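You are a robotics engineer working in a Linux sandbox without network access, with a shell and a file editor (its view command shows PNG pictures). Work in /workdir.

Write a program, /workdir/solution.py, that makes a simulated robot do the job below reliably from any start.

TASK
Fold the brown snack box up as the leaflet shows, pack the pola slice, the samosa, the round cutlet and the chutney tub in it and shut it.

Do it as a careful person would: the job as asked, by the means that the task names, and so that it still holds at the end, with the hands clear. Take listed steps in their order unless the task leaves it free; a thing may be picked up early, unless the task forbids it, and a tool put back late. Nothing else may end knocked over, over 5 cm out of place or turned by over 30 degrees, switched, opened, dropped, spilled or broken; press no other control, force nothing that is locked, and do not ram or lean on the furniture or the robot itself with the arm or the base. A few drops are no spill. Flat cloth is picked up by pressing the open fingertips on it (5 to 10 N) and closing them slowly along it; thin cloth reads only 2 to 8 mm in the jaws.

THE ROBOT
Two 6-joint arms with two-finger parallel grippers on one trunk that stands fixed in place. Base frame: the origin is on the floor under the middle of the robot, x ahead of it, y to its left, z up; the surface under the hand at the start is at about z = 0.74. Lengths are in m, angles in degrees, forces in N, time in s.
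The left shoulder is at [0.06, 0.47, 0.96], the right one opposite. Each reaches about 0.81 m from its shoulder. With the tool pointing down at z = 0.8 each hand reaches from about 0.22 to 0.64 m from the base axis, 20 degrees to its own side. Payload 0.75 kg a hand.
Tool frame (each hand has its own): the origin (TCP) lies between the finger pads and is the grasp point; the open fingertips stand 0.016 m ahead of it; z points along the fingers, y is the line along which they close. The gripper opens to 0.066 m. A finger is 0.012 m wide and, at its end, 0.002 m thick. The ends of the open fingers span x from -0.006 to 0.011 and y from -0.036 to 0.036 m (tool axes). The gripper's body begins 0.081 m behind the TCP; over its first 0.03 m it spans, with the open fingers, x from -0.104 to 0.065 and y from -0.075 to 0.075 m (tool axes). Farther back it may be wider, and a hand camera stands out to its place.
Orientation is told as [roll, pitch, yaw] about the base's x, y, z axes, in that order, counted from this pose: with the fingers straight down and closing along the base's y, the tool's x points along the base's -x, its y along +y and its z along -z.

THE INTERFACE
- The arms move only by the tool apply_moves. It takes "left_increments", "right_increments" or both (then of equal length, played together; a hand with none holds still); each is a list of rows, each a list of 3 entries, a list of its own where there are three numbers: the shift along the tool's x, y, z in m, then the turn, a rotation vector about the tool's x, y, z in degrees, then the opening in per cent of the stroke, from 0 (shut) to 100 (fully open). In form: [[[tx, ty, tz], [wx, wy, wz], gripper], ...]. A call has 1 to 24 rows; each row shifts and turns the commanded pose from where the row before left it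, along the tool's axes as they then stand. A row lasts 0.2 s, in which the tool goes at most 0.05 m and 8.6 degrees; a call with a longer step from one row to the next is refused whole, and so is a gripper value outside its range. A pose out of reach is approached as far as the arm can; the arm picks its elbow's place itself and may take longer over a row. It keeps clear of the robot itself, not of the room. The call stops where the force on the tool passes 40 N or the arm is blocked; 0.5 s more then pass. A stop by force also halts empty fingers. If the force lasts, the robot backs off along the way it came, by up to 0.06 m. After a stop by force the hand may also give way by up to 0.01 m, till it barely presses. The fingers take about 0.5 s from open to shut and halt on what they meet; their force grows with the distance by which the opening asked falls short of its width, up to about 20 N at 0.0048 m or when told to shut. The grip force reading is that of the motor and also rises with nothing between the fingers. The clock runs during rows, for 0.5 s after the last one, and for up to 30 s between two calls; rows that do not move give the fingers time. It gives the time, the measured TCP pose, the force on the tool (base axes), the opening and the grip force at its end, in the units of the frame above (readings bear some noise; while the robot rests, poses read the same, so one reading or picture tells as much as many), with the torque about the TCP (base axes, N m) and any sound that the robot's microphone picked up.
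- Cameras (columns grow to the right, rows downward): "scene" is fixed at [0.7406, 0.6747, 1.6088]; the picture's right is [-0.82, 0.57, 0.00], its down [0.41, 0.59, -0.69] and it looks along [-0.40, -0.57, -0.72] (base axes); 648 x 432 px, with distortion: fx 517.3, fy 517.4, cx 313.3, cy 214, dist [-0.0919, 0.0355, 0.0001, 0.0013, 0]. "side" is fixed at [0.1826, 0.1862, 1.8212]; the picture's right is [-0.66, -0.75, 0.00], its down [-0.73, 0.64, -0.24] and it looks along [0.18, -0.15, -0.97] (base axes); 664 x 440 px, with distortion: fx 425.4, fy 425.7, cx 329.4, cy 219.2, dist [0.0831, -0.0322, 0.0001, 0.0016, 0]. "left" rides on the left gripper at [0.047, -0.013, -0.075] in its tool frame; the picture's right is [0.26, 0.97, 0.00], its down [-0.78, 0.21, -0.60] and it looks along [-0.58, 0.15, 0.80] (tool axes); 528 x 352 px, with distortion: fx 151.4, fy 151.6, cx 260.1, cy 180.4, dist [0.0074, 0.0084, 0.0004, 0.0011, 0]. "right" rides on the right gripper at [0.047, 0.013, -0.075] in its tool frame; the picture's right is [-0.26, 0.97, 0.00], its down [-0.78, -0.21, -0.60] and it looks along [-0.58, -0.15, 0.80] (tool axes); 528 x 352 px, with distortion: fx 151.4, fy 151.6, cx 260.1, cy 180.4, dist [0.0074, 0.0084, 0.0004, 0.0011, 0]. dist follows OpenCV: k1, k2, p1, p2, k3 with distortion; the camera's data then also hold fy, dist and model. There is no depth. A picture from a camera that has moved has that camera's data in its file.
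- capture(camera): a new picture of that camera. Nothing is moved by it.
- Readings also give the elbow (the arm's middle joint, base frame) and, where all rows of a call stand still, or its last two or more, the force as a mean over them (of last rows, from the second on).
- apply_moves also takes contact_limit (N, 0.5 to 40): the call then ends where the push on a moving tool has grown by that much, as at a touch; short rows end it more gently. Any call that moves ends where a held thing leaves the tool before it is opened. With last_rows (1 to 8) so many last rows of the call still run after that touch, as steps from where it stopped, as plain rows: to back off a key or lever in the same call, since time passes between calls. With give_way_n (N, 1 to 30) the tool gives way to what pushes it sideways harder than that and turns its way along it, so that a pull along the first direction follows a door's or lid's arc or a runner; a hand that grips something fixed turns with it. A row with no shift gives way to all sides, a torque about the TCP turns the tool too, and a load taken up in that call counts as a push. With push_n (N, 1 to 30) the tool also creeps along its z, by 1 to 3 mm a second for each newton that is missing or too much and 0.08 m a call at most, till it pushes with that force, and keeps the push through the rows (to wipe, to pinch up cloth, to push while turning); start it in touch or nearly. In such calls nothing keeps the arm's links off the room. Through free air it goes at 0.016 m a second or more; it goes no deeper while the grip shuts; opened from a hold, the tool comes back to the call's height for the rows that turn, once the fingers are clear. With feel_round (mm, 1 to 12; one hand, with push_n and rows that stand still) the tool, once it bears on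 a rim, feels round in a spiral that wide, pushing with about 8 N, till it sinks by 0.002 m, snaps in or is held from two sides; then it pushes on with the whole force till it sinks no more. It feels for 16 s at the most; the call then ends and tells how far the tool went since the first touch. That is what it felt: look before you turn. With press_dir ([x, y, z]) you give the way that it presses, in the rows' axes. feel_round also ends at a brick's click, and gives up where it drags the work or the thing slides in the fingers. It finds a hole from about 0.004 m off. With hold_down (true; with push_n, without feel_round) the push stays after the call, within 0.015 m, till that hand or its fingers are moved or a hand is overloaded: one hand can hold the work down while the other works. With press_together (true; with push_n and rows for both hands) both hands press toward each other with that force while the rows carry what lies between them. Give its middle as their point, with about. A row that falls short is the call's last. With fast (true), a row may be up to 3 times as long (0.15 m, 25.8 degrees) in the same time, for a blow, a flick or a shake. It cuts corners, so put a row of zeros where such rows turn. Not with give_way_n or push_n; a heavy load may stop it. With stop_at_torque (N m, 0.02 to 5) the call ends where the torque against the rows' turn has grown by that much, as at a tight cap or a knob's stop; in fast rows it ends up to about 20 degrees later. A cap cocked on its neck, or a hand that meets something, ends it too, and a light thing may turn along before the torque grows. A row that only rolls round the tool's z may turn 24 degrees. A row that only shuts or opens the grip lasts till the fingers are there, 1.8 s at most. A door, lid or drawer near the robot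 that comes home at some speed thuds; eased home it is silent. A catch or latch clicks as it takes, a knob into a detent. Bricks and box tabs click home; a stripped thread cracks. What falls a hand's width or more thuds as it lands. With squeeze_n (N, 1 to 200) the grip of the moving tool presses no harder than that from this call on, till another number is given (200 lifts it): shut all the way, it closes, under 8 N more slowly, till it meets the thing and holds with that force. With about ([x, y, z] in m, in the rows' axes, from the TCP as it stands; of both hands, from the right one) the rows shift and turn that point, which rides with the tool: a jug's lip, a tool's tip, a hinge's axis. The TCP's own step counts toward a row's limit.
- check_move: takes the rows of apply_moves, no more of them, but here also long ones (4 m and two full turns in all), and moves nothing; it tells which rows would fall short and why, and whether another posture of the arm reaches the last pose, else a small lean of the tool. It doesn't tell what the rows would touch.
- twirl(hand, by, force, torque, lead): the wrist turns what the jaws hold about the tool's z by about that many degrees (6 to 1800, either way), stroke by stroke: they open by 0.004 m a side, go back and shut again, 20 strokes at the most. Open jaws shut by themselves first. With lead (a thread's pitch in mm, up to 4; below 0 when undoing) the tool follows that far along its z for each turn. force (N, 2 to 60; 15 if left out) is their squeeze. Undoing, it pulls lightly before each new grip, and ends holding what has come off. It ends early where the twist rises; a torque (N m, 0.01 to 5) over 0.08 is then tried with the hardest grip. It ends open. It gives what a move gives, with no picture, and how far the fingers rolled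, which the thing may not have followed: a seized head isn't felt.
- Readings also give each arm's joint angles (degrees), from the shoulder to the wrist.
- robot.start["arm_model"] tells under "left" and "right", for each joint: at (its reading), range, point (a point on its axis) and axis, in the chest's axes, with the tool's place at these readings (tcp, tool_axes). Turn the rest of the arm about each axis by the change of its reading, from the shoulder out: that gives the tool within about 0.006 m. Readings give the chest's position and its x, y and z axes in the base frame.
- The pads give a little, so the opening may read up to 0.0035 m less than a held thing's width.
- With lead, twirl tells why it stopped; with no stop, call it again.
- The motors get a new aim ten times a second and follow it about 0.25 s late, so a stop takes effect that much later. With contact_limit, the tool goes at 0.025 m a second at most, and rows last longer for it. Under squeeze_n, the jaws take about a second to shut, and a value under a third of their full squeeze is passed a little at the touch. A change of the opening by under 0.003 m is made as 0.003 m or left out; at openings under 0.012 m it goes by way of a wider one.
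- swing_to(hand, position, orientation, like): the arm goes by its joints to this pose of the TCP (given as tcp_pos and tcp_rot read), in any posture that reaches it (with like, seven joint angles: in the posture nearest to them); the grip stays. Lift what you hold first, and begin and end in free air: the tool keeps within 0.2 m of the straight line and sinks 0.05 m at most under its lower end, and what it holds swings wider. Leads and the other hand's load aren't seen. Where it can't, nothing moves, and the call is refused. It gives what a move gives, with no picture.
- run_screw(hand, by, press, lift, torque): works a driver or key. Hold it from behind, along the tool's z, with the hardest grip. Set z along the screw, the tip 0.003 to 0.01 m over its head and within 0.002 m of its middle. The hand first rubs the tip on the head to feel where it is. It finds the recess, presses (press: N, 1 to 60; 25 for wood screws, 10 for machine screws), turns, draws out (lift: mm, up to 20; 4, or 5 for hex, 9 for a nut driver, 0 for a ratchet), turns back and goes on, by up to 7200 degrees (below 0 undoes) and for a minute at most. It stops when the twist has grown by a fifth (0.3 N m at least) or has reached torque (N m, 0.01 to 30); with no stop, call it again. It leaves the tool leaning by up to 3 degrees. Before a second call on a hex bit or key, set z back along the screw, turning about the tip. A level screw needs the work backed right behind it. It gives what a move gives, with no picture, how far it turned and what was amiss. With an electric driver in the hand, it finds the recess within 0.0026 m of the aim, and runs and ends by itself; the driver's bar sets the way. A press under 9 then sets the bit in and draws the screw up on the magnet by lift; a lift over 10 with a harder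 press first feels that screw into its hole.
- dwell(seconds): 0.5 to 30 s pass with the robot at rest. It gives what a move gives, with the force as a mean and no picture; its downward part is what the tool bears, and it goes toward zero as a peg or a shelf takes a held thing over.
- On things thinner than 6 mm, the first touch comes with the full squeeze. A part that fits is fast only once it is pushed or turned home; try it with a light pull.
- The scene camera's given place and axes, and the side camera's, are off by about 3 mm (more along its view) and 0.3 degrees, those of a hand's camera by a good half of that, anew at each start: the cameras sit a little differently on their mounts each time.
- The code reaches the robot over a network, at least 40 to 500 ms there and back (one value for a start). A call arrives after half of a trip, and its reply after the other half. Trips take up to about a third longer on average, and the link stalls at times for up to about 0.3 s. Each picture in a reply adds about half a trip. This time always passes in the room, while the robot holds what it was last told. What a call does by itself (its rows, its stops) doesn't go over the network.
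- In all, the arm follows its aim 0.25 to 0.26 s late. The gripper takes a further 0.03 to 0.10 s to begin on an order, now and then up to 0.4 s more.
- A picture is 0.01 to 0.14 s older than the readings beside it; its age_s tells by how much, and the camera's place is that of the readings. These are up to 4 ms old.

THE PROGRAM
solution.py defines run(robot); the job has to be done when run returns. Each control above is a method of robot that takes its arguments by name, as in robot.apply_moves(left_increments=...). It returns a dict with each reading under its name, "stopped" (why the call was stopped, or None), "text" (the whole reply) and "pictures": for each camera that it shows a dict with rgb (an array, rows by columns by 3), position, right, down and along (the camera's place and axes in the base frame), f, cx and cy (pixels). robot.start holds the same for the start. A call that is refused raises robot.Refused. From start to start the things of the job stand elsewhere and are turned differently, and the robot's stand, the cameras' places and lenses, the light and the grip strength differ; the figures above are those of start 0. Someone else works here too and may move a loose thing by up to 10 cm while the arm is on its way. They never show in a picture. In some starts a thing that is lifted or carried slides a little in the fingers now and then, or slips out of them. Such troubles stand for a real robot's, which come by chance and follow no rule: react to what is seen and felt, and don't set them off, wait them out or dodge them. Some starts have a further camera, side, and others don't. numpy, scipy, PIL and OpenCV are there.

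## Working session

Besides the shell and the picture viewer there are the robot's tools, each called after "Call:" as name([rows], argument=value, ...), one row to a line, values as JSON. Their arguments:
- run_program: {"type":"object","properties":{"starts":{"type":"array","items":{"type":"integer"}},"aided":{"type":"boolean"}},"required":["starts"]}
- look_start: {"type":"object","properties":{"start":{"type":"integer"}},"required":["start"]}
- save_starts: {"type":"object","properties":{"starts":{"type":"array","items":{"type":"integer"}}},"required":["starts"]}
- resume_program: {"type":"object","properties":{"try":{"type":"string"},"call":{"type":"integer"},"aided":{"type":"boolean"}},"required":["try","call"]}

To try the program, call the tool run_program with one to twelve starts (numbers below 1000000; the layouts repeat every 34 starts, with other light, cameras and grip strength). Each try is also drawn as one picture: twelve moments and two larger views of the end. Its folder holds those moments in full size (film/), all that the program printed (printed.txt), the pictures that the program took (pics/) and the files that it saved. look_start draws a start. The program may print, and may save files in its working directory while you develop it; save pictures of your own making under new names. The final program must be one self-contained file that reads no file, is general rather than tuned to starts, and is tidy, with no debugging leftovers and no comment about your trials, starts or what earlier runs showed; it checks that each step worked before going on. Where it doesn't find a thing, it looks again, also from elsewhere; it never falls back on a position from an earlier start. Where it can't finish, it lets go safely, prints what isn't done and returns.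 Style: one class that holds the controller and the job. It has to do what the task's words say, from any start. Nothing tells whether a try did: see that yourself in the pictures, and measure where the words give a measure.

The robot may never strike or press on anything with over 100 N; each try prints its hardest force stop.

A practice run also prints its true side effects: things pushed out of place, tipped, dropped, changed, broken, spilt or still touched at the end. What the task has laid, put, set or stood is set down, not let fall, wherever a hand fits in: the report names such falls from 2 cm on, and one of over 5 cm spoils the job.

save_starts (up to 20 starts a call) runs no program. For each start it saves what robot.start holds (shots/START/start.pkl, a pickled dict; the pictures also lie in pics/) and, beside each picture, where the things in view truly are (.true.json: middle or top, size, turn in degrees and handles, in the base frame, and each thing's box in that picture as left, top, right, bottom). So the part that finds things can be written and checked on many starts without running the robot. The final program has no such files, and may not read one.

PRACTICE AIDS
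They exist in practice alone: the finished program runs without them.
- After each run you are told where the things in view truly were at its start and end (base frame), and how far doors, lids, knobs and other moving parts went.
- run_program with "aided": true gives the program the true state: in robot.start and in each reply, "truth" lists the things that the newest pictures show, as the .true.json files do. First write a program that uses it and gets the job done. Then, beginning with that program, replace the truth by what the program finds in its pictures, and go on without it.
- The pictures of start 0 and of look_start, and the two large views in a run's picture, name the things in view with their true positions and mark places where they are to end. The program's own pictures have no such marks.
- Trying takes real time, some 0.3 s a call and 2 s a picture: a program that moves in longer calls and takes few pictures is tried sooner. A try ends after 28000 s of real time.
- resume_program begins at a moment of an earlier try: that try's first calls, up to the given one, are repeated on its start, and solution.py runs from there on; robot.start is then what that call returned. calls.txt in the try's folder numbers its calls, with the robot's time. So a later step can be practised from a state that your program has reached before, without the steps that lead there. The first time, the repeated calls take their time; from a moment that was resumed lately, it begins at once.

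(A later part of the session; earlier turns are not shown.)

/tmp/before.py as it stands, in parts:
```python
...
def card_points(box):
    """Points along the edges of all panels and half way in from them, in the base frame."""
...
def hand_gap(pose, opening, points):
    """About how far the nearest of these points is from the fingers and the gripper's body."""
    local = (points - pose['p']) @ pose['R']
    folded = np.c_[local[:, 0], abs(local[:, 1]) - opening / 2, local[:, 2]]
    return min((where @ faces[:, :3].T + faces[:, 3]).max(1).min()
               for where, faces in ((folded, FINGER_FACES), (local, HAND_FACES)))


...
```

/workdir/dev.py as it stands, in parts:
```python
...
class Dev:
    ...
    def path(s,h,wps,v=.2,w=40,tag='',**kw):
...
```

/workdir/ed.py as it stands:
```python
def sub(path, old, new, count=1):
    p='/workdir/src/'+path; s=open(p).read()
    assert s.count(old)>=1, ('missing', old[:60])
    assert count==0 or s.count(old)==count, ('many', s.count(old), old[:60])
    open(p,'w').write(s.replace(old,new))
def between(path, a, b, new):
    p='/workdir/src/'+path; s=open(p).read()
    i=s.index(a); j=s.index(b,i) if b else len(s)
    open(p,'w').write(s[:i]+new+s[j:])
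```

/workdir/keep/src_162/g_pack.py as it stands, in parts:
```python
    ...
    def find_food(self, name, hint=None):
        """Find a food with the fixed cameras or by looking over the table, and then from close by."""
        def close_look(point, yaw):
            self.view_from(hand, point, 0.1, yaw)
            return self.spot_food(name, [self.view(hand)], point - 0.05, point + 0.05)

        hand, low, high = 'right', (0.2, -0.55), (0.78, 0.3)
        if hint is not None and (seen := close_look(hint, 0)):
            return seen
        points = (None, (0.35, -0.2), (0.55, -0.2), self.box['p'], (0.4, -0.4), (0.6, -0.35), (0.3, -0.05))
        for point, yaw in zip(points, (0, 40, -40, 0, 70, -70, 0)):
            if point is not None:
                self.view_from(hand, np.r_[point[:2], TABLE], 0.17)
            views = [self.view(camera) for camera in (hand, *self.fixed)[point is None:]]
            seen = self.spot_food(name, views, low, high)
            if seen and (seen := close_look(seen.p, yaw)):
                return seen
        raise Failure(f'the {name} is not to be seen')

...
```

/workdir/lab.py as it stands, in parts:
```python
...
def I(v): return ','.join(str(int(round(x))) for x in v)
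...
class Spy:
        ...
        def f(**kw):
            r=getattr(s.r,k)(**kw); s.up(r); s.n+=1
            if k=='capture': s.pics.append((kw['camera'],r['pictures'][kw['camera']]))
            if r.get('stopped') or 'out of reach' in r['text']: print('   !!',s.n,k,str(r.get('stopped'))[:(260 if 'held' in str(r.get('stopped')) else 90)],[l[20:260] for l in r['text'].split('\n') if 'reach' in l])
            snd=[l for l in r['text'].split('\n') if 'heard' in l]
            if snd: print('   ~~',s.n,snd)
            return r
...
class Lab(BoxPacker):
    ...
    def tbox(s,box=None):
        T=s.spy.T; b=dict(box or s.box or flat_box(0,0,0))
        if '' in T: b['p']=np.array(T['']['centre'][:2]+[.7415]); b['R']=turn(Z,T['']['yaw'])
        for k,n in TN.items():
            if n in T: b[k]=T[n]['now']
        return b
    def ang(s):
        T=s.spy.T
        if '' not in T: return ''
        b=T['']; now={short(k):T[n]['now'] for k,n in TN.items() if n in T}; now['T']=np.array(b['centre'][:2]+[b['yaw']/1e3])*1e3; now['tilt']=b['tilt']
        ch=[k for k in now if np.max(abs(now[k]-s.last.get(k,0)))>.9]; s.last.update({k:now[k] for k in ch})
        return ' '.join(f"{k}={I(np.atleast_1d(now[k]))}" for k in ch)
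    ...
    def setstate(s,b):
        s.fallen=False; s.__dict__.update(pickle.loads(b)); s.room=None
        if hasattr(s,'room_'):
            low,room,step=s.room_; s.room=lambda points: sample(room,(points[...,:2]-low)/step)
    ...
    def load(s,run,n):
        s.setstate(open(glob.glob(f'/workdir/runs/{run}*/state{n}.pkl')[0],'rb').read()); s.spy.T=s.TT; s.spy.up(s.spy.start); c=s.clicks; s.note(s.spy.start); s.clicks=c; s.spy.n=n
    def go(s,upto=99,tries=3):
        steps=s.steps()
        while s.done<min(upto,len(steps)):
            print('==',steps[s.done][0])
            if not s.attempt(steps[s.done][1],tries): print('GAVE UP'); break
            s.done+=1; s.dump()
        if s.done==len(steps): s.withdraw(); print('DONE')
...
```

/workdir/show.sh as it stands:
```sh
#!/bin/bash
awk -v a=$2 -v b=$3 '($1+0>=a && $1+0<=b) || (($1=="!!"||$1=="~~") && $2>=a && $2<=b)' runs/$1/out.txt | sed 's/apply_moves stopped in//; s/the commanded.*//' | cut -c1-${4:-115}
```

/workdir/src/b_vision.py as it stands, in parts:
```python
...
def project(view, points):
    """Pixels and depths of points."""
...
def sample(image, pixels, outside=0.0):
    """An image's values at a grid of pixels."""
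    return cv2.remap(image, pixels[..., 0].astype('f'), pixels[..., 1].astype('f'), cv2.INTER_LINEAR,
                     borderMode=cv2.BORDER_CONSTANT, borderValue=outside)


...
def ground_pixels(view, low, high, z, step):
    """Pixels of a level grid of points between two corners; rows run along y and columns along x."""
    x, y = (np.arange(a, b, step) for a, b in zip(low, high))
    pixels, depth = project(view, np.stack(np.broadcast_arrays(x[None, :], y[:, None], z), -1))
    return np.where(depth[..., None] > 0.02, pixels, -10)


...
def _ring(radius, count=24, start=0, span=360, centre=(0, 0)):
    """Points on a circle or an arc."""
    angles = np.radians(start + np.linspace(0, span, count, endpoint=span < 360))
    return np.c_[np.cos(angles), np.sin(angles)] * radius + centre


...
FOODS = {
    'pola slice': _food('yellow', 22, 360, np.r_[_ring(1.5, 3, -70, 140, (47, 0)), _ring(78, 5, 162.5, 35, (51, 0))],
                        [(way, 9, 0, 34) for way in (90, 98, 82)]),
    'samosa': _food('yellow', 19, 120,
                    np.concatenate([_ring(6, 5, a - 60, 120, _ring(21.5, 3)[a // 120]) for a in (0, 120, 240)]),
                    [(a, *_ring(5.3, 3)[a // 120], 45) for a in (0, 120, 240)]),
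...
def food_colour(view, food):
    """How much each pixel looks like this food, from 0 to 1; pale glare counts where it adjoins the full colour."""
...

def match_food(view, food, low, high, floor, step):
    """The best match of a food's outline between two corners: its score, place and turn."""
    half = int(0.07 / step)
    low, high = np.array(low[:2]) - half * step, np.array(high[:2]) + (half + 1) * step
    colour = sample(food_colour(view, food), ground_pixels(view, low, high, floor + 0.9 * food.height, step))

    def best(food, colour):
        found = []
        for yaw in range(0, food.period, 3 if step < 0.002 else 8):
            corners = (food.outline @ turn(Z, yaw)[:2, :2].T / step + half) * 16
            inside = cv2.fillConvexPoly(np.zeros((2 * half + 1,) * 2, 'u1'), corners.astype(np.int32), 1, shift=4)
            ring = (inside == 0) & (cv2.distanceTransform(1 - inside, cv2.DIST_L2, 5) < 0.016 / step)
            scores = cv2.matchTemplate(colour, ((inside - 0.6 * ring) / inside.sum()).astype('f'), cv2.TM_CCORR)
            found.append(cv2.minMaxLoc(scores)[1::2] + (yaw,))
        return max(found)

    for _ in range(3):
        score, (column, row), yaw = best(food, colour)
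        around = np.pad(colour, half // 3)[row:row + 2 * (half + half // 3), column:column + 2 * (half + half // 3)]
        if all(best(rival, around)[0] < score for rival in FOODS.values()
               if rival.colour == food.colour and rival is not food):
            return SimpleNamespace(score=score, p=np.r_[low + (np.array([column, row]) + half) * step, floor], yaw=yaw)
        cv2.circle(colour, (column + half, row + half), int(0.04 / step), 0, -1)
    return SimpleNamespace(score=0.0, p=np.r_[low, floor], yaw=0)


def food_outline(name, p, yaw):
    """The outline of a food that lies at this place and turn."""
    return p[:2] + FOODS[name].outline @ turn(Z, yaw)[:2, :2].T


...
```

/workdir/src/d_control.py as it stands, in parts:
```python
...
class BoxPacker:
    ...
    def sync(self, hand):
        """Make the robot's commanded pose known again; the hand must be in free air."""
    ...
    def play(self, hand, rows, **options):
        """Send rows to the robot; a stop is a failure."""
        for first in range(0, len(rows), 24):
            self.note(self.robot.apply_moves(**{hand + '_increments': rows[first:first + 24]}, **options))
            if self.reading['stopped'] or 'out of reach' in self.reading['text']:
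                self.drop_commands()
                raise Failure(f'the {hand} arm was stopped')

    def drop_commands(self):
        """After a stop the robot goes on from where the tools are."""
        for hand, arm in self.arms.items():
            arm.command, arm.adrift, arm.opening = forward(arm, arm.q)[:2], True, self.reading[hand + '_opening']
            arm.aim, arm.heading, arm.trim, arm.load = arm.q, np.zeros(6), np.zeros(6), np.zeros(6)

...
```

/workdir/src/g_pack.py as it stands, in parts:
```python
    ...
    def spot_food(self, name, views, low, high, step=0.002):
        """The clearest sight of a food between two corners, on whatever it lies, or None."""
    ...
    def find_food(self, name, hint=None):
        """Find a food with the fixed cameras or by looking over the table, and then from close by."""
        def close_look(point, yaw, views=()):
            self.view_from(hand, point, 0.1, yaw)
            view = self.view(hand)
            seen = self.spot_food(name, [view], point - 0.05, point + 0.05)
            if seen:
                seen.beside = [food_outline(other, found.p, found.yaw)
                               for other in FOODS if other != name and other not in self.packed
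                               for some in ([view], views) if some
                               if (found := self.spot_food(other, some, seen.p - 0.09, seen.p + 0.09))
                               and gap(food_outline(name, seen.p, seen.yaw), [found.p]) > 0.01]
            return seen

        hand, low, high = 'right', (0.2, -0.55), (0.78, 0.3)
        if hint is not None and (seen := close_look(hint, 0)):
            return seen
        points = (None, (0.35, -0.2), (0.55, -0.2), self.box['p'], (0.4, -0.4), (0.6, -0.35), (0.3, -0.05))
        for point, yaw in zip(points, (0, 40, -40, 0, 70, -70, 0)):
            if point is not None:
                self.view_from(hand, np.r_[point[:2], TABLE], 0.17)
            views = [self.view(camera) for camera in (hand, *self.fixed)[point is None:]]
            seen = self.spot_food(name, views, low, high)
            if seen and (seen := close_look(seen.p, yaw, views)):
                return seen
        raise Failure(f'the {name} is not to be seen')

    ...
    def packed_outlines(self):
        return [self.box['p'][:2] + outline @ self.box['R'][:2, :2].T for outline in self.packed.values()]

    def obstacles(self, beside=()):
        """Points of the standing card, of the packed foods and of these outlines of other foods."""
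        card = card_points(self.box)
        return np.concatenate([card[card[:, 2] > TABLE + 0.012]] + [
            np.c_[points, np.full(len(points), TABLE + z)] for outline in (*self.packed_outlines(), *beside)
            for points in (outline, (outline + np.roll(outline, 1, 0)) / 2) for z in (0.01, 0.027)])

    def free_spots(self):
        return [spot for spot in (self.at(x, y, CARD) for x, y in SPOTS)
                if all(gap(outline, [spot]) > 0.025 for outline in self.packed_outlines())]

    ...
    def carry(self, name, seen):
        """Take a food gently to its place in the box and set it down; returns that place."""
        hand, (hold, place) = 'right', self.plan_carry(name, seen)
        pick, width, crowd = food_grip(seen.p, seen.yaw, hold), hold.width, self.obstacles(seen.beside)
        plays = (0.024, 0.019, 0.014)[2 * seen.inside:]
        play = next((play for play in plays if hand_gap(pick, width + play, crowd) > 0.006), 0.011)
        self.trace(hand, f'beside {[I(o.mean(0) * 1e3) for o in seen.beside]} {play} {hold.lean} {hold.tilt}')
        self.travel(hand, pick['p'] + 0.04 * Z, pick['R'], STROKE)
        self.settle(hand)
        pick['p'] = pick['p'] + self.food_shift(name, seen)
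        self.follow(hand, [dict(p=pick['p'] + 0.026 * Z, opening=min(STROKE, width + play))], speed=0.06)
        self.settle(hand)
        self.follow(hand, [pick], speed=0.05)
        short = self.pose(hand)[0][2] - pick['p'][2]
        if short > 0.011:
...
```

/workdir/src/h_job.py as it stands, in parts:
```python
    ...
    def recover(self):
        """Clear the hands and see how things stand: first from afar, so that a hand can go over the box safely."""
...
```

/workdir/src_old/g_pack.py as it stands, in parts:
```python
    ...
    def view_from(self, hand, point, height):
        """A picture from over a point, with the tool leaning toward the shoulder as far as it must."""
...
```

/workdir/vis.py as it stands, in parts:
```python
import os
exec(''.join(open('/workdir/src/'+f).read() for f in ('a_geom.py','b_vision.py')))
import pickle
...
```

View /workdir/v/m.png

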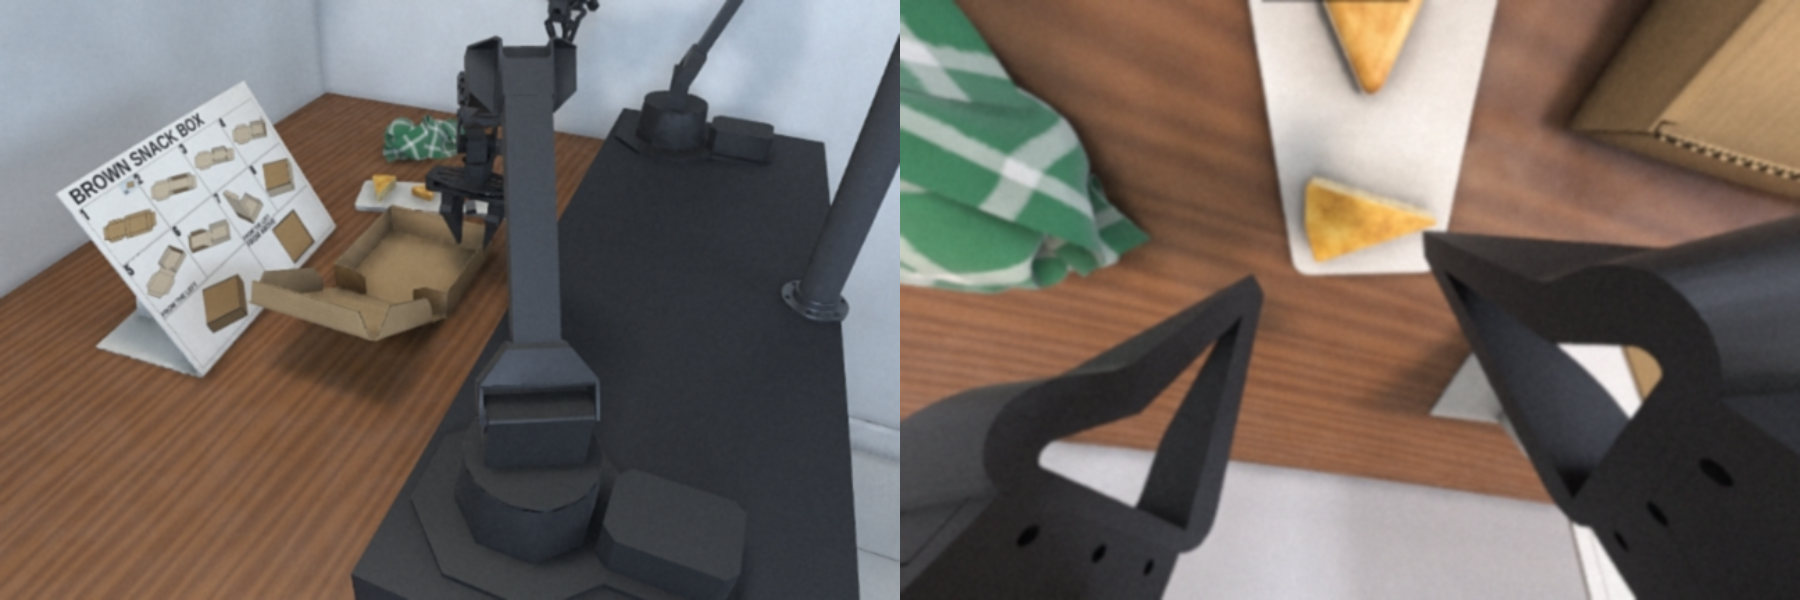

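```bash
cd /workdir; grep -n "def ground_pixels" -A8 src/*.py; grep -n "def sample" -A8 src/*.py; cat > /tmp/e3.py <<'E'
import sys; sys.path.insert(0,'/workdir')
from ed import *
between('g_pack.py', "        def close_look(", "        hand, low, high = 'right'", '''        def close_look(point, yaw):
            self.view_from(hand, point, 0.1, yaw)
            view = self.view(hand)
            if seen := self.spot_food(name, [view], point - 0.05, point + 0.05):
                seen.beside = food_beside(view, name, seen.p, seen.yaw)
            return seen

''')
sub('g_pack.py', "close_look(seen.p, yaw, views)", "close_look(seen.p, yaw)")
between('g_pack.py', "    def obstacles(self", "    def free_spots", '''    def obstacles(self, *beside):
        """Points of the standing card, of the packed foods and over these places of other foods."""
        card = card_points(self.box)
        return np.concatenate([card[card[:, 2] > TABLE + 0.012]] + [
            np.c_[places, np.full(len(places), TABLE + z)] for places in (*self.packed_outlines(), *beside)
            for z in (0.01, 0.026)])

''')
sub('g_pack.py', "plays = (0.024, 0.019, 0.014)[2 * seen.inside:]", "plays = (0.021, 0.017, 0.014)[2 * seen.inside:]")
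sub('g_pack.py', "{[I(o.mean(0) * 1e3) for o in seen.beside]}", "{len(seen.beside)} {hand_gap(pick, width + play, crowd):.3f}")
sub('b_vision.py', '''def match_food(view''', '''def food_beside(view, name, p, yaw, step=0.003):
    """The places around a food at which the edge of another one is to be seen."""
    colour = np.max([food_colour(view, food) for food in FOODS.values()], 0)
    own = (food_outline(name, p, yaw)[:, None] + _ring(0.006, 8)).reshape(-1, 2)
    corners = np.concatenate([np.c_[own, np.full(len(own), p[2] + z)] for z in (0, FOODS[name].height)])
    cv2.fillConvexPoly(colour, cv2.convexHull(project(view, corners)[0].astype(np.int32)), 0)
    low, square = p[:2] - 0.08, np.ones((3, 3))
    others = (sample(colour, ground_pixels(view, low, low + 0.16, p[2] + 0.016, step)) > 0.5).astype('u1')
    others = cv2.morphologyEx(others, cv2.MORPH_OPEN, square)
    return low + step * np.argwhere(others > cv2.erode(others, square))[:, ::-1]


def match_food(view''')
E
python3 /tmp/e3.py
cat > /tmp/dbg.py <<'E'
import sys; sys.path.insert(0,'/workdir')
from lab import *
import json
ims=[]
def test(run,k,n,name,p):
    s=Lab.__new__(Lab); s.spy=SimpleNamespace(n=0,T={})
    st,rd,c,pics,tb=pickle.load(open(sorted(glob.glob(f'runs/{run}/look*.pkl'))[k],'rb')); s.setstate(st); s.reading=dict(rd,right_opening=.066); s.arms['right'].laden=False
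    j=json.load(open(f'runs/{run}/pics/{n}.json')); j['rgb']=cv2.imread(f'runs/{run}/pics/{n}.png')[...,::-1].copy()
    s.arms['right'].q=np.radians([0,20,70,0,60,0])
    v=s.view('right',j); im=j['rgb'][...,::-1].copy(); p=np.array(p); f=s.spot_food(name,[v],p-.05,p+.05)
    if f:
        b=food_beside(v,name,f.p,f.yaw); print(n,f.score,f.p,len(b))
        if len(b):
            for px in project(v,np.c_[b,np.full(len(b),f.p[2]+.016)])[0]: cv2.circle(im,tuple(px.astype(int)),1,(255,0,0),-1)
    ims.append(im)
R='163_start2047'
fs=sorted(os.path.basename(f)[:-4] for f in glob.glob(f'runs/{R}/pics/*right.png')); print(fs)
test(R,1,'723_right','pola slice',(.562,-.168,.75))
test(R,1,'758_right','samosa',(.474,-.188,.75))
test(R,1,fs[8],'round cutlet',(.4,-.212,.75))
test(R,1,fs[12],'chutney tub',(.322,-.236,.75))
cv2.imwrite('v/m.png',np.vstack([np.hstack(ims[:2]),np.hstack(ims[2:])]))
E
python3 /tmp/dbg.py
```

```text
src/b_vision.py:253:def ground_pixels(view, low, high, z, step):
src/b_vision.py-254-    """Pixels of a level grid of points between two corners; rows run along y and columns along x."""
src/b_vision.py-255-    x, y = (np.arange(a, b, step) for a, b in zip(low, high))
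src/b_vision.py-256-    pixels, depth = project(view, np.stack(np.broadcast_arrays(x[None, :], y[:, None], z), -1))
src/b_vision.py-257-    return np.where(depth[..., None] > 0.02, pixels, -10)
src/b_vision.py-258-
src/b_vision.py-259-
src/b_vision.py-260-def against_wood(view):
src/b_vision.py-261-    """By how much each pixel is redder, yellower and lighter than the table's wood in the same picture."""
src/b_vision.py:49:def sample(image, pixels, outside=0.0):
src/b_vision.py-50-    """An image's values at a grid of pixels."""
src/b_vision.py-51-    return cv2.remap(image, pixels[..., 0].astype('f'), pixels[..., 1].astype('f'), cv2.INTER_LINEAR,
src/b_vision.py-52-                     borderMode=cv2.BORDER_CONSTANT, borderValue=outside)
src/b_vision.py-53-
src/b_vision.py-54-
src/b_vision.py-55-def pivot(view):
src/b_vision.py-56-    """The point about which the error of a camera turns it."""
src/b_vision.py-57-    return view['position'] if view['tool'] is None else view['tool'][0]
['723_right', '729_right', '741_right', '752_right', '755_right', '758_right', '765_right', '776_right', '787_right', '790_right', '793_right', '798_right', '807_right', '818_right', '821_right', '825_right', '830_right', '833_right', '839_right', '847_right', '858_right']
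723_right 0.9075661897659302 [ 0.562 -0.168  0.75 ] 19
758_right 0.7816322445869446 [ 0.474 -0.188  0.75 ] 35
```

View /workdir/v/m.png

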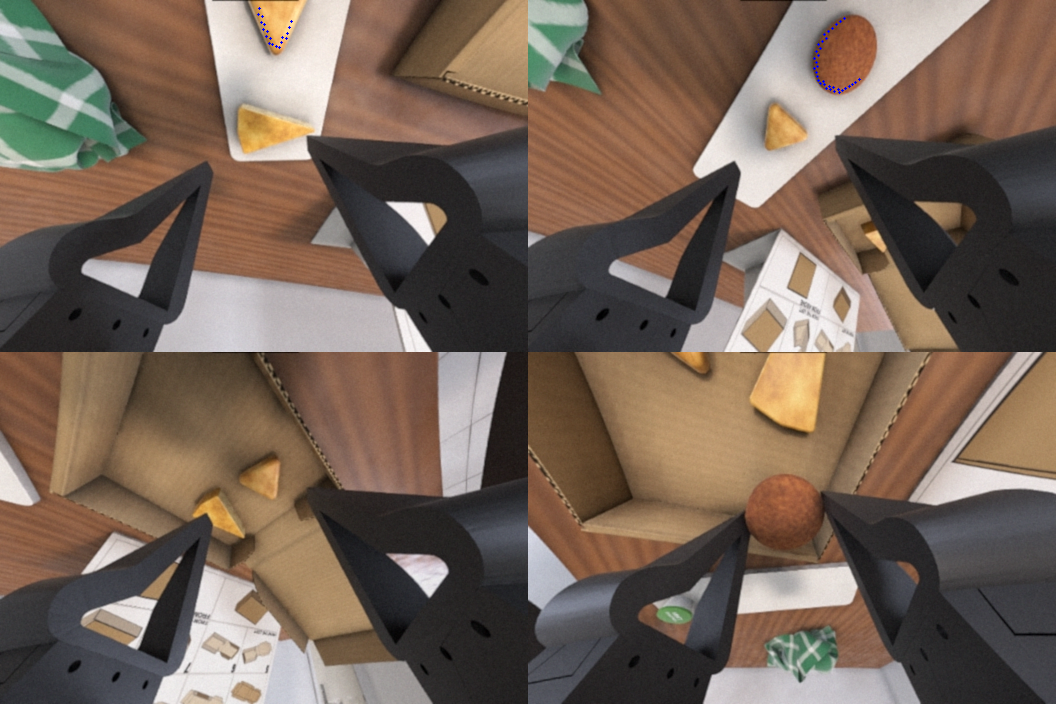

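```bash
cd /workdir; python3 - <<'E'
import cv2,numpy as np,glob,os
P='/workdir/runs/161_start2062/'
fs=[f for f in sorted(glob.glob(P+'pics/*.png')) if 448<=int(os.path.basename(f).split('_')[0])<=545]
print([os.path.basename(f)[:-4] for f in fs])
sel=[f for f in fs if 'right' in f or 'left' in f][:7]
ims=[]
for f in ['/workdir/runs/162_start2062/fit0384_0.jpg']+sel:
    im=cv2.resize(cv2.imread(f),(660,440),interpolation=cv2.INTER_CUBIC); cv2.putText(im,os.path.basename(f),(5,20),0,.7,(0,0,255),2); ims.append(im)
cv2.imwrite('/workdir/v/m.png',np.vstack([np.hstack(ims[i:i+2]) for i in range(0,8,2)]))
E
awk '$1>=410 && $1<=520' runs/161_start2062/calls.txt | sed 's/apply_moves/m/; s/ s / /' | tr '\n' ';'
```

```text
['448_right', '488_right', '494_scene', '495_side', '497_left', '500_left', '505_right', '534_right', '540_scene', '541_side', '543_left']
410 724.1 capture;411 725.5 m;412 726.3 m;413 727.1 m;414 728.0 m;415 728.8 m;416 729.9 m;417 731.0 m;418 732.0 m;419 733.2 m;420 734.2 m;421 735.3 m;422 737.1 m;423 738.1 m;424 739.2 m;425 740.7 m;426 742.3 m;427 743.8 m;428 744.9 m;429 745.9 m;430 747.1 m;431 748.2 m;432 749.2 m;433 750.2 m;434 751.3 m;435 753.0 m;436 759.1 m;437 760.9 m;438 762.2 m;439 763.6 m;440 765.5 m;441 766.7 m;442 772.8 m;443 774.7 m;444 775.9 m;445 782.0 m;446 783.9 m;447 786.6 m;448 786.7 capture;449 790.0 m;450 792.9 m;451 796.8 m;452 799.2 m;453 802.9 m;454 803.0 capture;455 803.2 capture;456 810.4 m;457 810.5 capture;458 820.1 m;459 820.9 m;460 821.0 capture;461 822.4 m;462 824.0 m;463 826.9 m;464 827.8 m;465 827.9 capture;466 829.3 m;467 830.1 m;468 831.0 m;469 831.8 m;470 832.9 m;471 833.9 m;472 834.9 m;473 836.0 m;474 837.0 m;475 838.0 m;476 839.8 m;477 840.9 m;478 841.9 m;479 843.0 m;480 844.0 m;481 845.0 m;482 846.1 m;483 847.1 m;484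 848.2 m;485 849.2 m;486 850.3 m;487 851.4 m;488 852.7 m;489 853.9 m;490 855.3 m;491 857.2 m;492 859.9 m;493 860.0 capture;494 863.3 m;495 866.4 m;496 870.4 m;497 872.9 m;498 876.6 m;499 876.8 capture;500 877.0 capture;501 884.0 m;502 884.2 capture;503 893.8 m;504 894.6 m;505 894.8 capture;506 896.3 m;507 898.0 m;508 901.1 m;509 901.9 m;510 902.0 capture;511 903.2 m;512 904.1 m;513 905.0 m;514 905.8 m;515 906.6 m;516 907.7 m;517 908.7 m;518 909.8 m;519 910.8 m;520 911.8 m;
```

View /workdir/v/m.png

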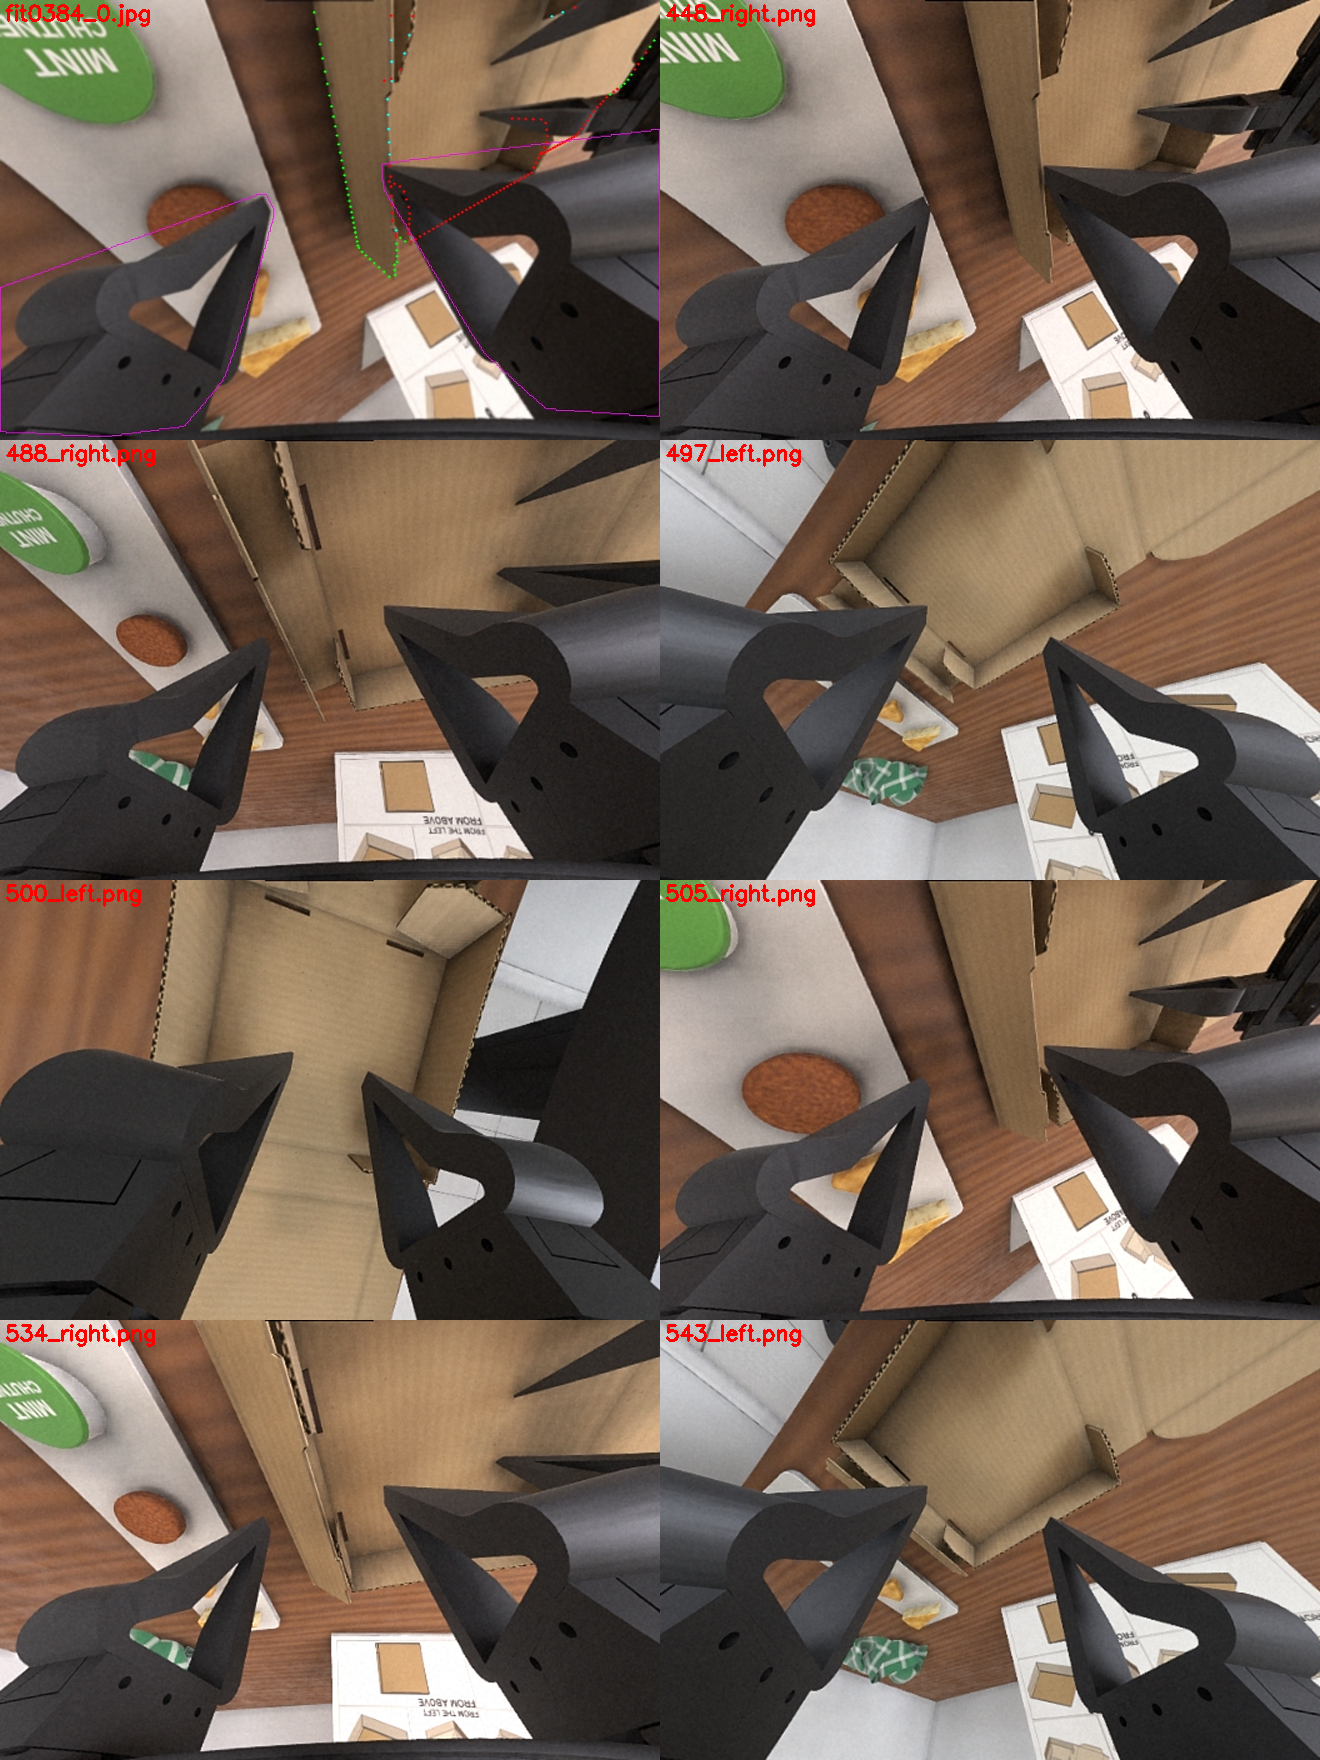

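```bash
cd /workdir; cat > solution.py <<'E'
import sys; sys.path.insert(0,'/workdir')
from lab import *
def run(robot):
    s=Lab(robot,'162_start2062',381); s.last={}; print(s.ang()); s.drop_commands()
    for h in HANDS: s.sync(h)
    t=s.tbox(); s.box.update({k:t[k] for k in CREASES}); s.box['p']=t['p']+s.bias; s.box['R']=t['R']
    s.unsure['front']=HALF_ROLLED+ROLLED; s.recover(); s.go(6,2)
E
```

```text
(no output)
```

Call:
resume_program(try="runs/161_start2062", call=457, aided=true)

```text
start 2062: the program ran to its end; ended at 960 s after 94 calls; force stops 1, the hardest at 40 N; side effects: none; picture: runs/164_start2062/film.png
truly, at the start (base frame, m): brown snack box middle [0.396, 0.133, 0.741], turned -22.0 degrees; pola slice middle [0.551, -0.187, 0.761], turned -94.0 degrees; brown snack box inside top [0.397, 0.135, 0.743], turned -22.0 degrees; samosa middle [0.469, -0.183, 0.759], turned -94.0 degrees; round cutlet middle [0.384, -0.177, 0.759], turned 86.0 degrees; chutney tub middle [0.302, -0.172, 0.761], turned -94.0 degrees; brown snack box left front ear middle [0.236, 0.061, 0.741], turned to -0.0 degrees (shut 90.0, open 0.0); small white board middle [0.426, -0.18, 0.745], turned -94.0 degrees; brown snack box front wall middle [0.348, 0.017, 0.741], turned to -0.0 degrees (shut 90.0, open 0.0); brown snack box left side middle [0.284, 0.179, 0.741], turned to 0.0 degrees (shut 90.0, open 0.0); brown snack box wall top middle [0.338, -0.009, 0.741], turned to -0.0 degrees (shut 90.0, open 0.0); brown snack box inner wall middle [0.328, -0.033, 0.741], turned to 0.0 degrees (shut 90.0, open 0.0); brown snack box right front ear middle [0.459, -0.031, 0.741], turned to -0.0 degrees (shut 90.0, open 0.0); brown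 snack box left back ear middle [0.332, 0.295, 0.741], turned to 0.0 degrees (shut 90.0, open 0.0); brown snack box right side middle [0.508, 0.087, 0.741], turned to 0.0 degrees (shut 90.0, open 0.0); brown snack box back wall middle [0.444, 0.249, 0.741], turned to -0.0 degrees (shut 90.0, open 0.0)
truly, at the end (base frame, m): brown snack box middle [0.385, 0.084, 0.741], turned 3.0 degrees; pola slice middle [0.551, -0.187, 0.761], turned -94.0 degrees; brown snack box inside top [0.385, 0.086, 0.743], turned 3.0 degrees; samosa middle [0.469, -0.183, 0.759], turned -94.0 degrees; round cutlet middle [0.384, -0.177, 0.759], turned 86.0 degrees; chutney tub middle [0.302, -0.172, 0.761], turned -94.0 degrees; brown snack box inner wall middle [0.391, -0.031, 0.794], turned to 2.6 degrees (shut 90.0, open 0.0); brown snack box wall top middle [0.392, -0.051, 0.776], turned to 93.6 degrees (shut 90.0, open 0.0); brown snack box front wall middle [0.391, -0.036, 0.758], turned to 41.8 degrees (shut 90.0, open 0.0); brown snack box right front ear middle [0.459, -0.012, 0.768], turned to 87.1 degrees (shut 90.0, open 0.0); brown snack box back wall middle [0.379, 0.209, 0.742], turned to 0.1 degrees (shut 90.0, open 0.0); brown snack box left back ear middle [0.309, 0.179, 0.768], turned to 89.4 degrees (shut 90.0, open 0.0); brown snack box right back ear middle [0.452, 0.186, 0.767], turned to 87.7 degrees (shut 90.0, open 0.0); brown snack box left front ear middle [0.321, -0.015, 0.768], turned to 94.9 degrees (shut 90.0, open 0.0); brown snack box right side middle [0.484, 0.089, 0.766], turned to 85.8 degrees (shut 90.0, open 0.0); brown snack box left side middle [0.287, 0.079, 0.766], turned to 85.2 degrees (shut 90.0, open 0.0)
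truly, parts that move: brown snack box left front ear turns from 90 (shut) to 0 (open) degrees: -0 at the start, -26 to 169.3 on the way, 94.9 at the end; brown snack box front wall turns from 90 (shut) to 0 (open) degrees: -0 at the start, -0.2 to 92.1 on the way, 41.8 at the end; brown snack box left side turns from 90 (shut) to 0 (open) degrees: 0 at the start, 0 to 145.6 on the way, 85.2 at the end; brown snack box wall top turns from 90 (shut) to 0 (open) degrees: -0 at the start, -0.1 to 155.3 on the way, 93.6 at the end; brown snack box inner wall turns from 90 (shut) to 0 (open) degrees: 0 at the start, -14.3 to 38.3 on the way, 2.6 at the end; brown snack box right front ear turns from 90 (shut) to 0 (open) degrees: -0 at the start, -28.7 to 168.6 on the way, 87.1 at the end; brown snack box left back ear turns from 90 (shut) to 0 (open) degrees: 0 at the start, -26 to 157.4 on the way, 89.4 at the end; brown snack box right side turns from 90 (shut) to 0 (open) degrees: 0 at the start, 0 to 147.2 on the way, 85.8 at the end
```

```bash
cd /workdir; cut -c1-125 runs/164_*/out.txt | sed 's/apply_moves stopped in//; s/the commanded.*//' | head -90
```

```text
front=17 top=93 inner=3 ns=83 fs=84 nfe=87 ffe=86 nbe=90 fbe=88 T=383,84,2
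387 BADFIT 0.87 d -3,0 0.1 front=30/17! top=52/93! inner=81/3!
389 BADFIT 0.89 d -2,1 0.2 front=27/17! top=53/93! inner=39/3!
== locking the front wall
392 FIT 0.64 d -3,1 0.4 front=27/17! top=53/93! inner=39/3!
394 hold l 0,46,17 e 0,0,-1 F -2,3,26 o 40.1 
397 FIT 0.82 d -1,-3 0.3 top=52/93! inner=38/3!
403 roll 54 r 4,-172,47 e 1,0,-1 F -2,-3,1 o 53.9 
404 roll 54 r 2,-162,52 e -1,0,-1 F -4,-3,1 o 53.9 front=23 top=94
405 roll 54 r 1,-152,58 e -2,0,1 F -4,-4,2 o 53.7 front=31 top=97
406 roll 54 r 2,-139,58 e -1,2,1 F -2,-3,2 o 53.9 front=34 top=104
407 roll 54 r 1,-130,55 e -2,1,0 F -1,-3,2 o 53.7 front=38 top=110 nfe=91 ffe=90
408 roll 54 r 1,-121,53 e -2,0,1 F -6,-6,7 o 54.1 front=48 ns=85 fs=86 nfe=104 ffe=103
409 roll 30 r 2,-95,63 e -1,0,5 F -5,-12,10 o 32.0 front=80 top=98 inner=2 ns=91 fs=91 nfe=169 ffe=169 T=383,84,3
410 roll 30 r 2,-89,67 e -1,3,11 F -6,-8,17 o 30.8 front=85 top=97 inner=-2 nfe=167 ffe=165 T=384,84,3
411 roll 26 r 2,-87,67 e -1,4,15 F -8,-12,21 o 27.9 inner=-3 ffe=163
412 roll 22 r 3,-85,68 e 0,6,18 F -3,-4,23 o 23.5 front=90 top=93 ns=90 fs=90 nfe=158 ffe=152
413 roll 20 r 3,-85,68 e 0,7,21 F 0,-1,19 o 20.7 front=92 top=92 nfe=153 ffe=121
414 roll 31 r -1,-80,70 e -4,10,15 F -4,-6,2 o 30.6 front=80 top=95 inner=2 ns=87 fs=88 nfe=119 ffe=104
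415 roll 40 r -1,-76,68 e -4,9,18 F -9,-11,19 o 41.7 front=83 top=99 inner=-2 ns=90 fs=90 nfe=122 ffe=107
416 roll 39 r -1,-76,68 e -4,9,22 F -8,-9,24 o 39.8 front=84 inner=-4 nfe=123 ffe=109
417 roll 36 r -1,-76,68 e -4,9,24 F -7,-8,27 o 37.1 front=86
418 roll 34 r -1,-77,68 e -4,9,26 F -6,-6,30 o 35.2 
419 roll 32 r -1,-77,68 e -4,9,28 F -6,-6,31 o 33.5 ffe=110
420 roll 30 r -1,-78,68 e -4,9,30 F -5,-7,29 o 31.1 top=98
421 roll 27 r -1,-79,68 e -4,9,32 F -7,-10,24 o 29.1 nfe=124 ffe=111
422 pinch r -1,-76,67 e -4,21,32 F -5,-1,18 o 24.3 front=88 top=96 inner=-2 ns=92 fs=91 nfe=127 ffe=113 T=384,85,3
423 pinch r -1,-74,67 e -4,23,31 F 0,6,18 o 0.0 front=79 top=95 inner=10 nfe=119 ffe=103 T=384,84,3
424 pinch r 0,-77,67 e -3,20,31 F -1,4,15 o 0.0 ffe=101
425 off r 2,-96,96 e -1,1,0 F 0,-1,-2 o 65.8 front=37 top=94 inner=3 ns=85 fs=86 nfe=87 ffe=87
426 BADFIT 0.75 d -3,1 -0.4 front=44/37! top=51/94! inner=39/3!
427 TROUBLE Failure('the tabs of the front wall have not clicked') l -2,93,93 e -2,-2,-1 F 3,-2,-3 o 39.9 
    lock_front < attempt
433 FIT 0.84 d -2,0 -0.5 front=40/37 top=53/94! inner=57/3!
435 FIT 0.79 d -1,1 -0.4 front=41/37 top=53/94! inner=58/3!
438 FIT 0.61 d -2,1 -0.1 top=53/94! inner=58/3!
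440 hold l 3,49,16 e 3,2,-1 F -2,6,30 o 40.1 
443 FIT 0.74 d -1,-1 -0.4 top=53/94! inner=58/3!
449 roll 54 r 4,-156,54 e 1,-2,2 F -4,-4,3 o 53.7 front=38
450 roll 54 r 4,-150,54 e 1,-3,0 F -3,-3,2 o 53.7 front=42 top=100
451 roll 54 r 3,-143,53 e 0,-4,0 F -2,-4,2 o 53.7 front=49 top=104
452 roll 54 r 4,-135,53 e 1,-3,2 F 1,-2,6 o 53.7 front=59 nfe=99 ffe=98
453 roll 54 r 4,-130,51 e 1,-4,3 F -2,-4,10 o 53.7 front=65 ns=87 fs=88 nfe=108 ffe=107
454 roll 54 r 6,-123,51 e 3,-4,6 F -7,-9,13 o 54.1 front=70 top=102 nfe=136 ffe=135 T=385,84,3
455 roll 27 r 5,-90,67 e 2,2,11 F -6,-11,12 o 26.9 front=89 top=95 inner=-3 ns=92 fs=91 nfe=160 ffe=145
456 roll 27 r 6,-89,68 e 3,2,14 F -6,-11,20 o 26.0 
457 roll 24 r 5,-87,68 e 2,3,16 F -6,-10,21 o 24.7 
458 roll 22 r 5,-87,68 e 2,4,18 F -3,-6,22 o 24.7 
459 roll 20 r 6,-88,68 e 3,5,20 F -4,-7,17 o 23.0 front=90
460 roll 29 r 7,-87,68 e 4,3,15 F -5,-12,15 o 27.5 front=92 top=92 ffe=143
461 roll 38 r 8,-84,67 e 5,2,21 F -8,-16,20 o 35.7 ffe=140
462 roll 36 r 8,-83,67 e 5,1,23 F -7,-12,26 o 35.9 
463 roll 34 r 8,-82,67 e 5,3,25 F -2,-4,28 o 33.5 
464 roll 33 r 8,-82,67 e 5,4,27 F -2,-4,28 o 33.5 ffe=137
465 roll 31 r 8,-82,67 e 5,4,28 F -5,-9,25 o 33.2 nfe=159 ffe=135
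466 roll 29 r 8,-82,67 e 5,5,30 F -2,-7,24 o 32.0 
467 roll 27 r 9,-84,68 e 6,5,32 F -1,-6,20 o 28.7 
468 pinch r 9,-82,69 e 6,15,33 F -4,-1,19 o 24.0 ffe=114
469 pinch r 8,-80,68 e 5,17,33 F -1,1,17 o 0.0 front=79 top=98 inner=4 nfe=148 ffe=100
470 pinch r 9,-83,68 e 6,14,33 F 2,5,15 o 0.0 ffe=98
471 off r 4,-99,94 e 1,-2,-2 F 1,1,-2 o 65.8 front=42 top=94 inner=3 ns=85 fs=86 nfe=95 ffe=87
474 FIT 0.81 d -2,0 -0.4 front=45/42 top=50/94! inner=52/3!
475 TROUBLE Failure('the tabs of the front wall have not clicked') l 0,97,93 e 1,1,-1 F 3,-3,-3 o 39.9 
    lock_front < attempt
GAVE UP
```

```bash
cd /workdir; for f in runs/1[2-6]*/out.txt; do awk -v f=$f '/ lower | clamp /{l=NR; t=$0} /!!/ && NR==l+1 {print f; print t; print substr($0,1,110); c=7; next} c>0{print substr($0,1,110); c--}' $f; done | head -70; echo; for f in runs/1[2-6]*/out.txt; do grep -A3 " dwell r" $f | grep " off r" | sed 's/.* o //' ; done | awk '{print $2,$3,$4}' | sort | uniq -c | sort -k2 | awk '{printf "%s %s %s | ",$2,$3,$4}'
```

```text
runs/127_start15/out.txt
389 lower 0.67 r 2,-140,41 e -1,1,-2 F -4,3,8 o 6.2 front=34 top=55
   !! 390 apply_moves stopped in row 2 (left hand): the force on the tool passed its limit at 40 N (the readin
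390 TROUBLE Failure('the right arm was stopped') l -1,46,17 e 0,0,0 F -1,1,4 o 40.2 front=14 top=76 T=372,82,0
400 FIT 316 0.84 d -1,0 0.2 front=25/27 top=48/42!
404 FIT 407 0.83 d 0,0 0.2 front=25/27
dump 404 step 5 real 865s
== locking the front wall
406 FIT 69 0.65 d 0,0 0.5 
408 hold l 1,47,17 e 1,0,-1 F -2,2,28 o 40.0 front=28 top=42 inner=17 T=373,83,0
runs/141_start1044/out.txt
376 lower 0.83 r 2,-143,35 e -1,0,-3 F -3,2,7 o 7.3 front=23 top=73
   !! 377 apply_moves stopped in row 2 (left hand): the force on the tool passed its limit at 40 N (the readin
377 TROUBLE Failure('the right arm was stopped') l 0,48,17 e 0,0,0 F -2,2,4 o 40.2 front=8 top=84 T=381,76,1
387 FIT 266 0.87 d -2,0 -0.1 front=23/24 top=49/46
389 FIT 379 0.86 d -2,0 -0.1 front=23/24
dump 389 step 5 real 498s
== locking the front wall
392 FIT 88 0.63 d -3,1 -0.3 
394 hold l 2,47,17 e 2,0,-1 F -1,-1,21 o 40.0 front=24 top=46 inner=16 T=382,80,1

front=23 top=40 inner=31 | front=24 top=48 inner=24 | front=26 top=46 inner=24 | front=26 top=48 inner=26 | front=27 top=32 inner=31 | front=27 top=41 inner=28 | front=27 top=45 inner=27 | front=27 top=49 inner=14 | front=27 top=50 inner=13 | front=27 top=51  | front=28 top=45 inner=25 | front=28 top=47 inner=21 | front=28 top=49 inner=14 | front=29 top=28 inner=32 | front=29 top=38 inner=26 | front=29 top=40 inner=27 | front=29 top=47 inner=16 | front=29 top=49 inner=13 | front=29 top=50 inner=12 | front=30 top=39  | front=30 top=39 inner=20 | front=30 top=41 inner=16 | front=30 top=44 inner=25 | front=30 top=46 inner=14 | front=30 top=46 inner=15 | front=30 top=50  | front=30 top=50 inner=14 | front=31 top=41 inner=16 | front=31 top=44 inner=16 | front=31 top=45 inner=14 | front=31 top=46 inner=14 | front=31 top=47 inner=13 | front=31 top=48  | front=31 top=48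 inner=14 | front=31 top=49 inner=12 | front=32 top=38  | front=32 top=38 inner=18 | front=32 top=42 inner=15 | front=32 top=42 inner=16 | front=32 top=43 inner=14 | front=32 top=45 inner=13 | front=32 top=46 inner=14 | front=32 top=47 inner=13 | front=32 top=47 inner=14 | front=32 top=48 inner=11 | front=32 top=49  | front=33 top=42 inner=14 | front=33 top=44 inner=14 | front=33 top=45 inner=13 | front=33 top=45 inner=15 | front=33 top=46 inner=12 | front=33 top=47 inner=12 | front=33 top=49 inner=14 | front=34 top=44 inner=13 | front=34 top=44 inner=14 | front=34 top=44 inner=15 | front=34 top=45 inner=13 | front=34 top=46 inner=12 | front=34 top=47 inner=13 | front=35 top=43 inner=15 | front=35 top=44 inner=11 | front=35 top=44 inner=13 | front=35 top=44 inner=14 | front=35 top=45 inner=12 | front=36 top=42 inner=12 | front=37 top=38 inner=15 | front=37 top=45  | 
```

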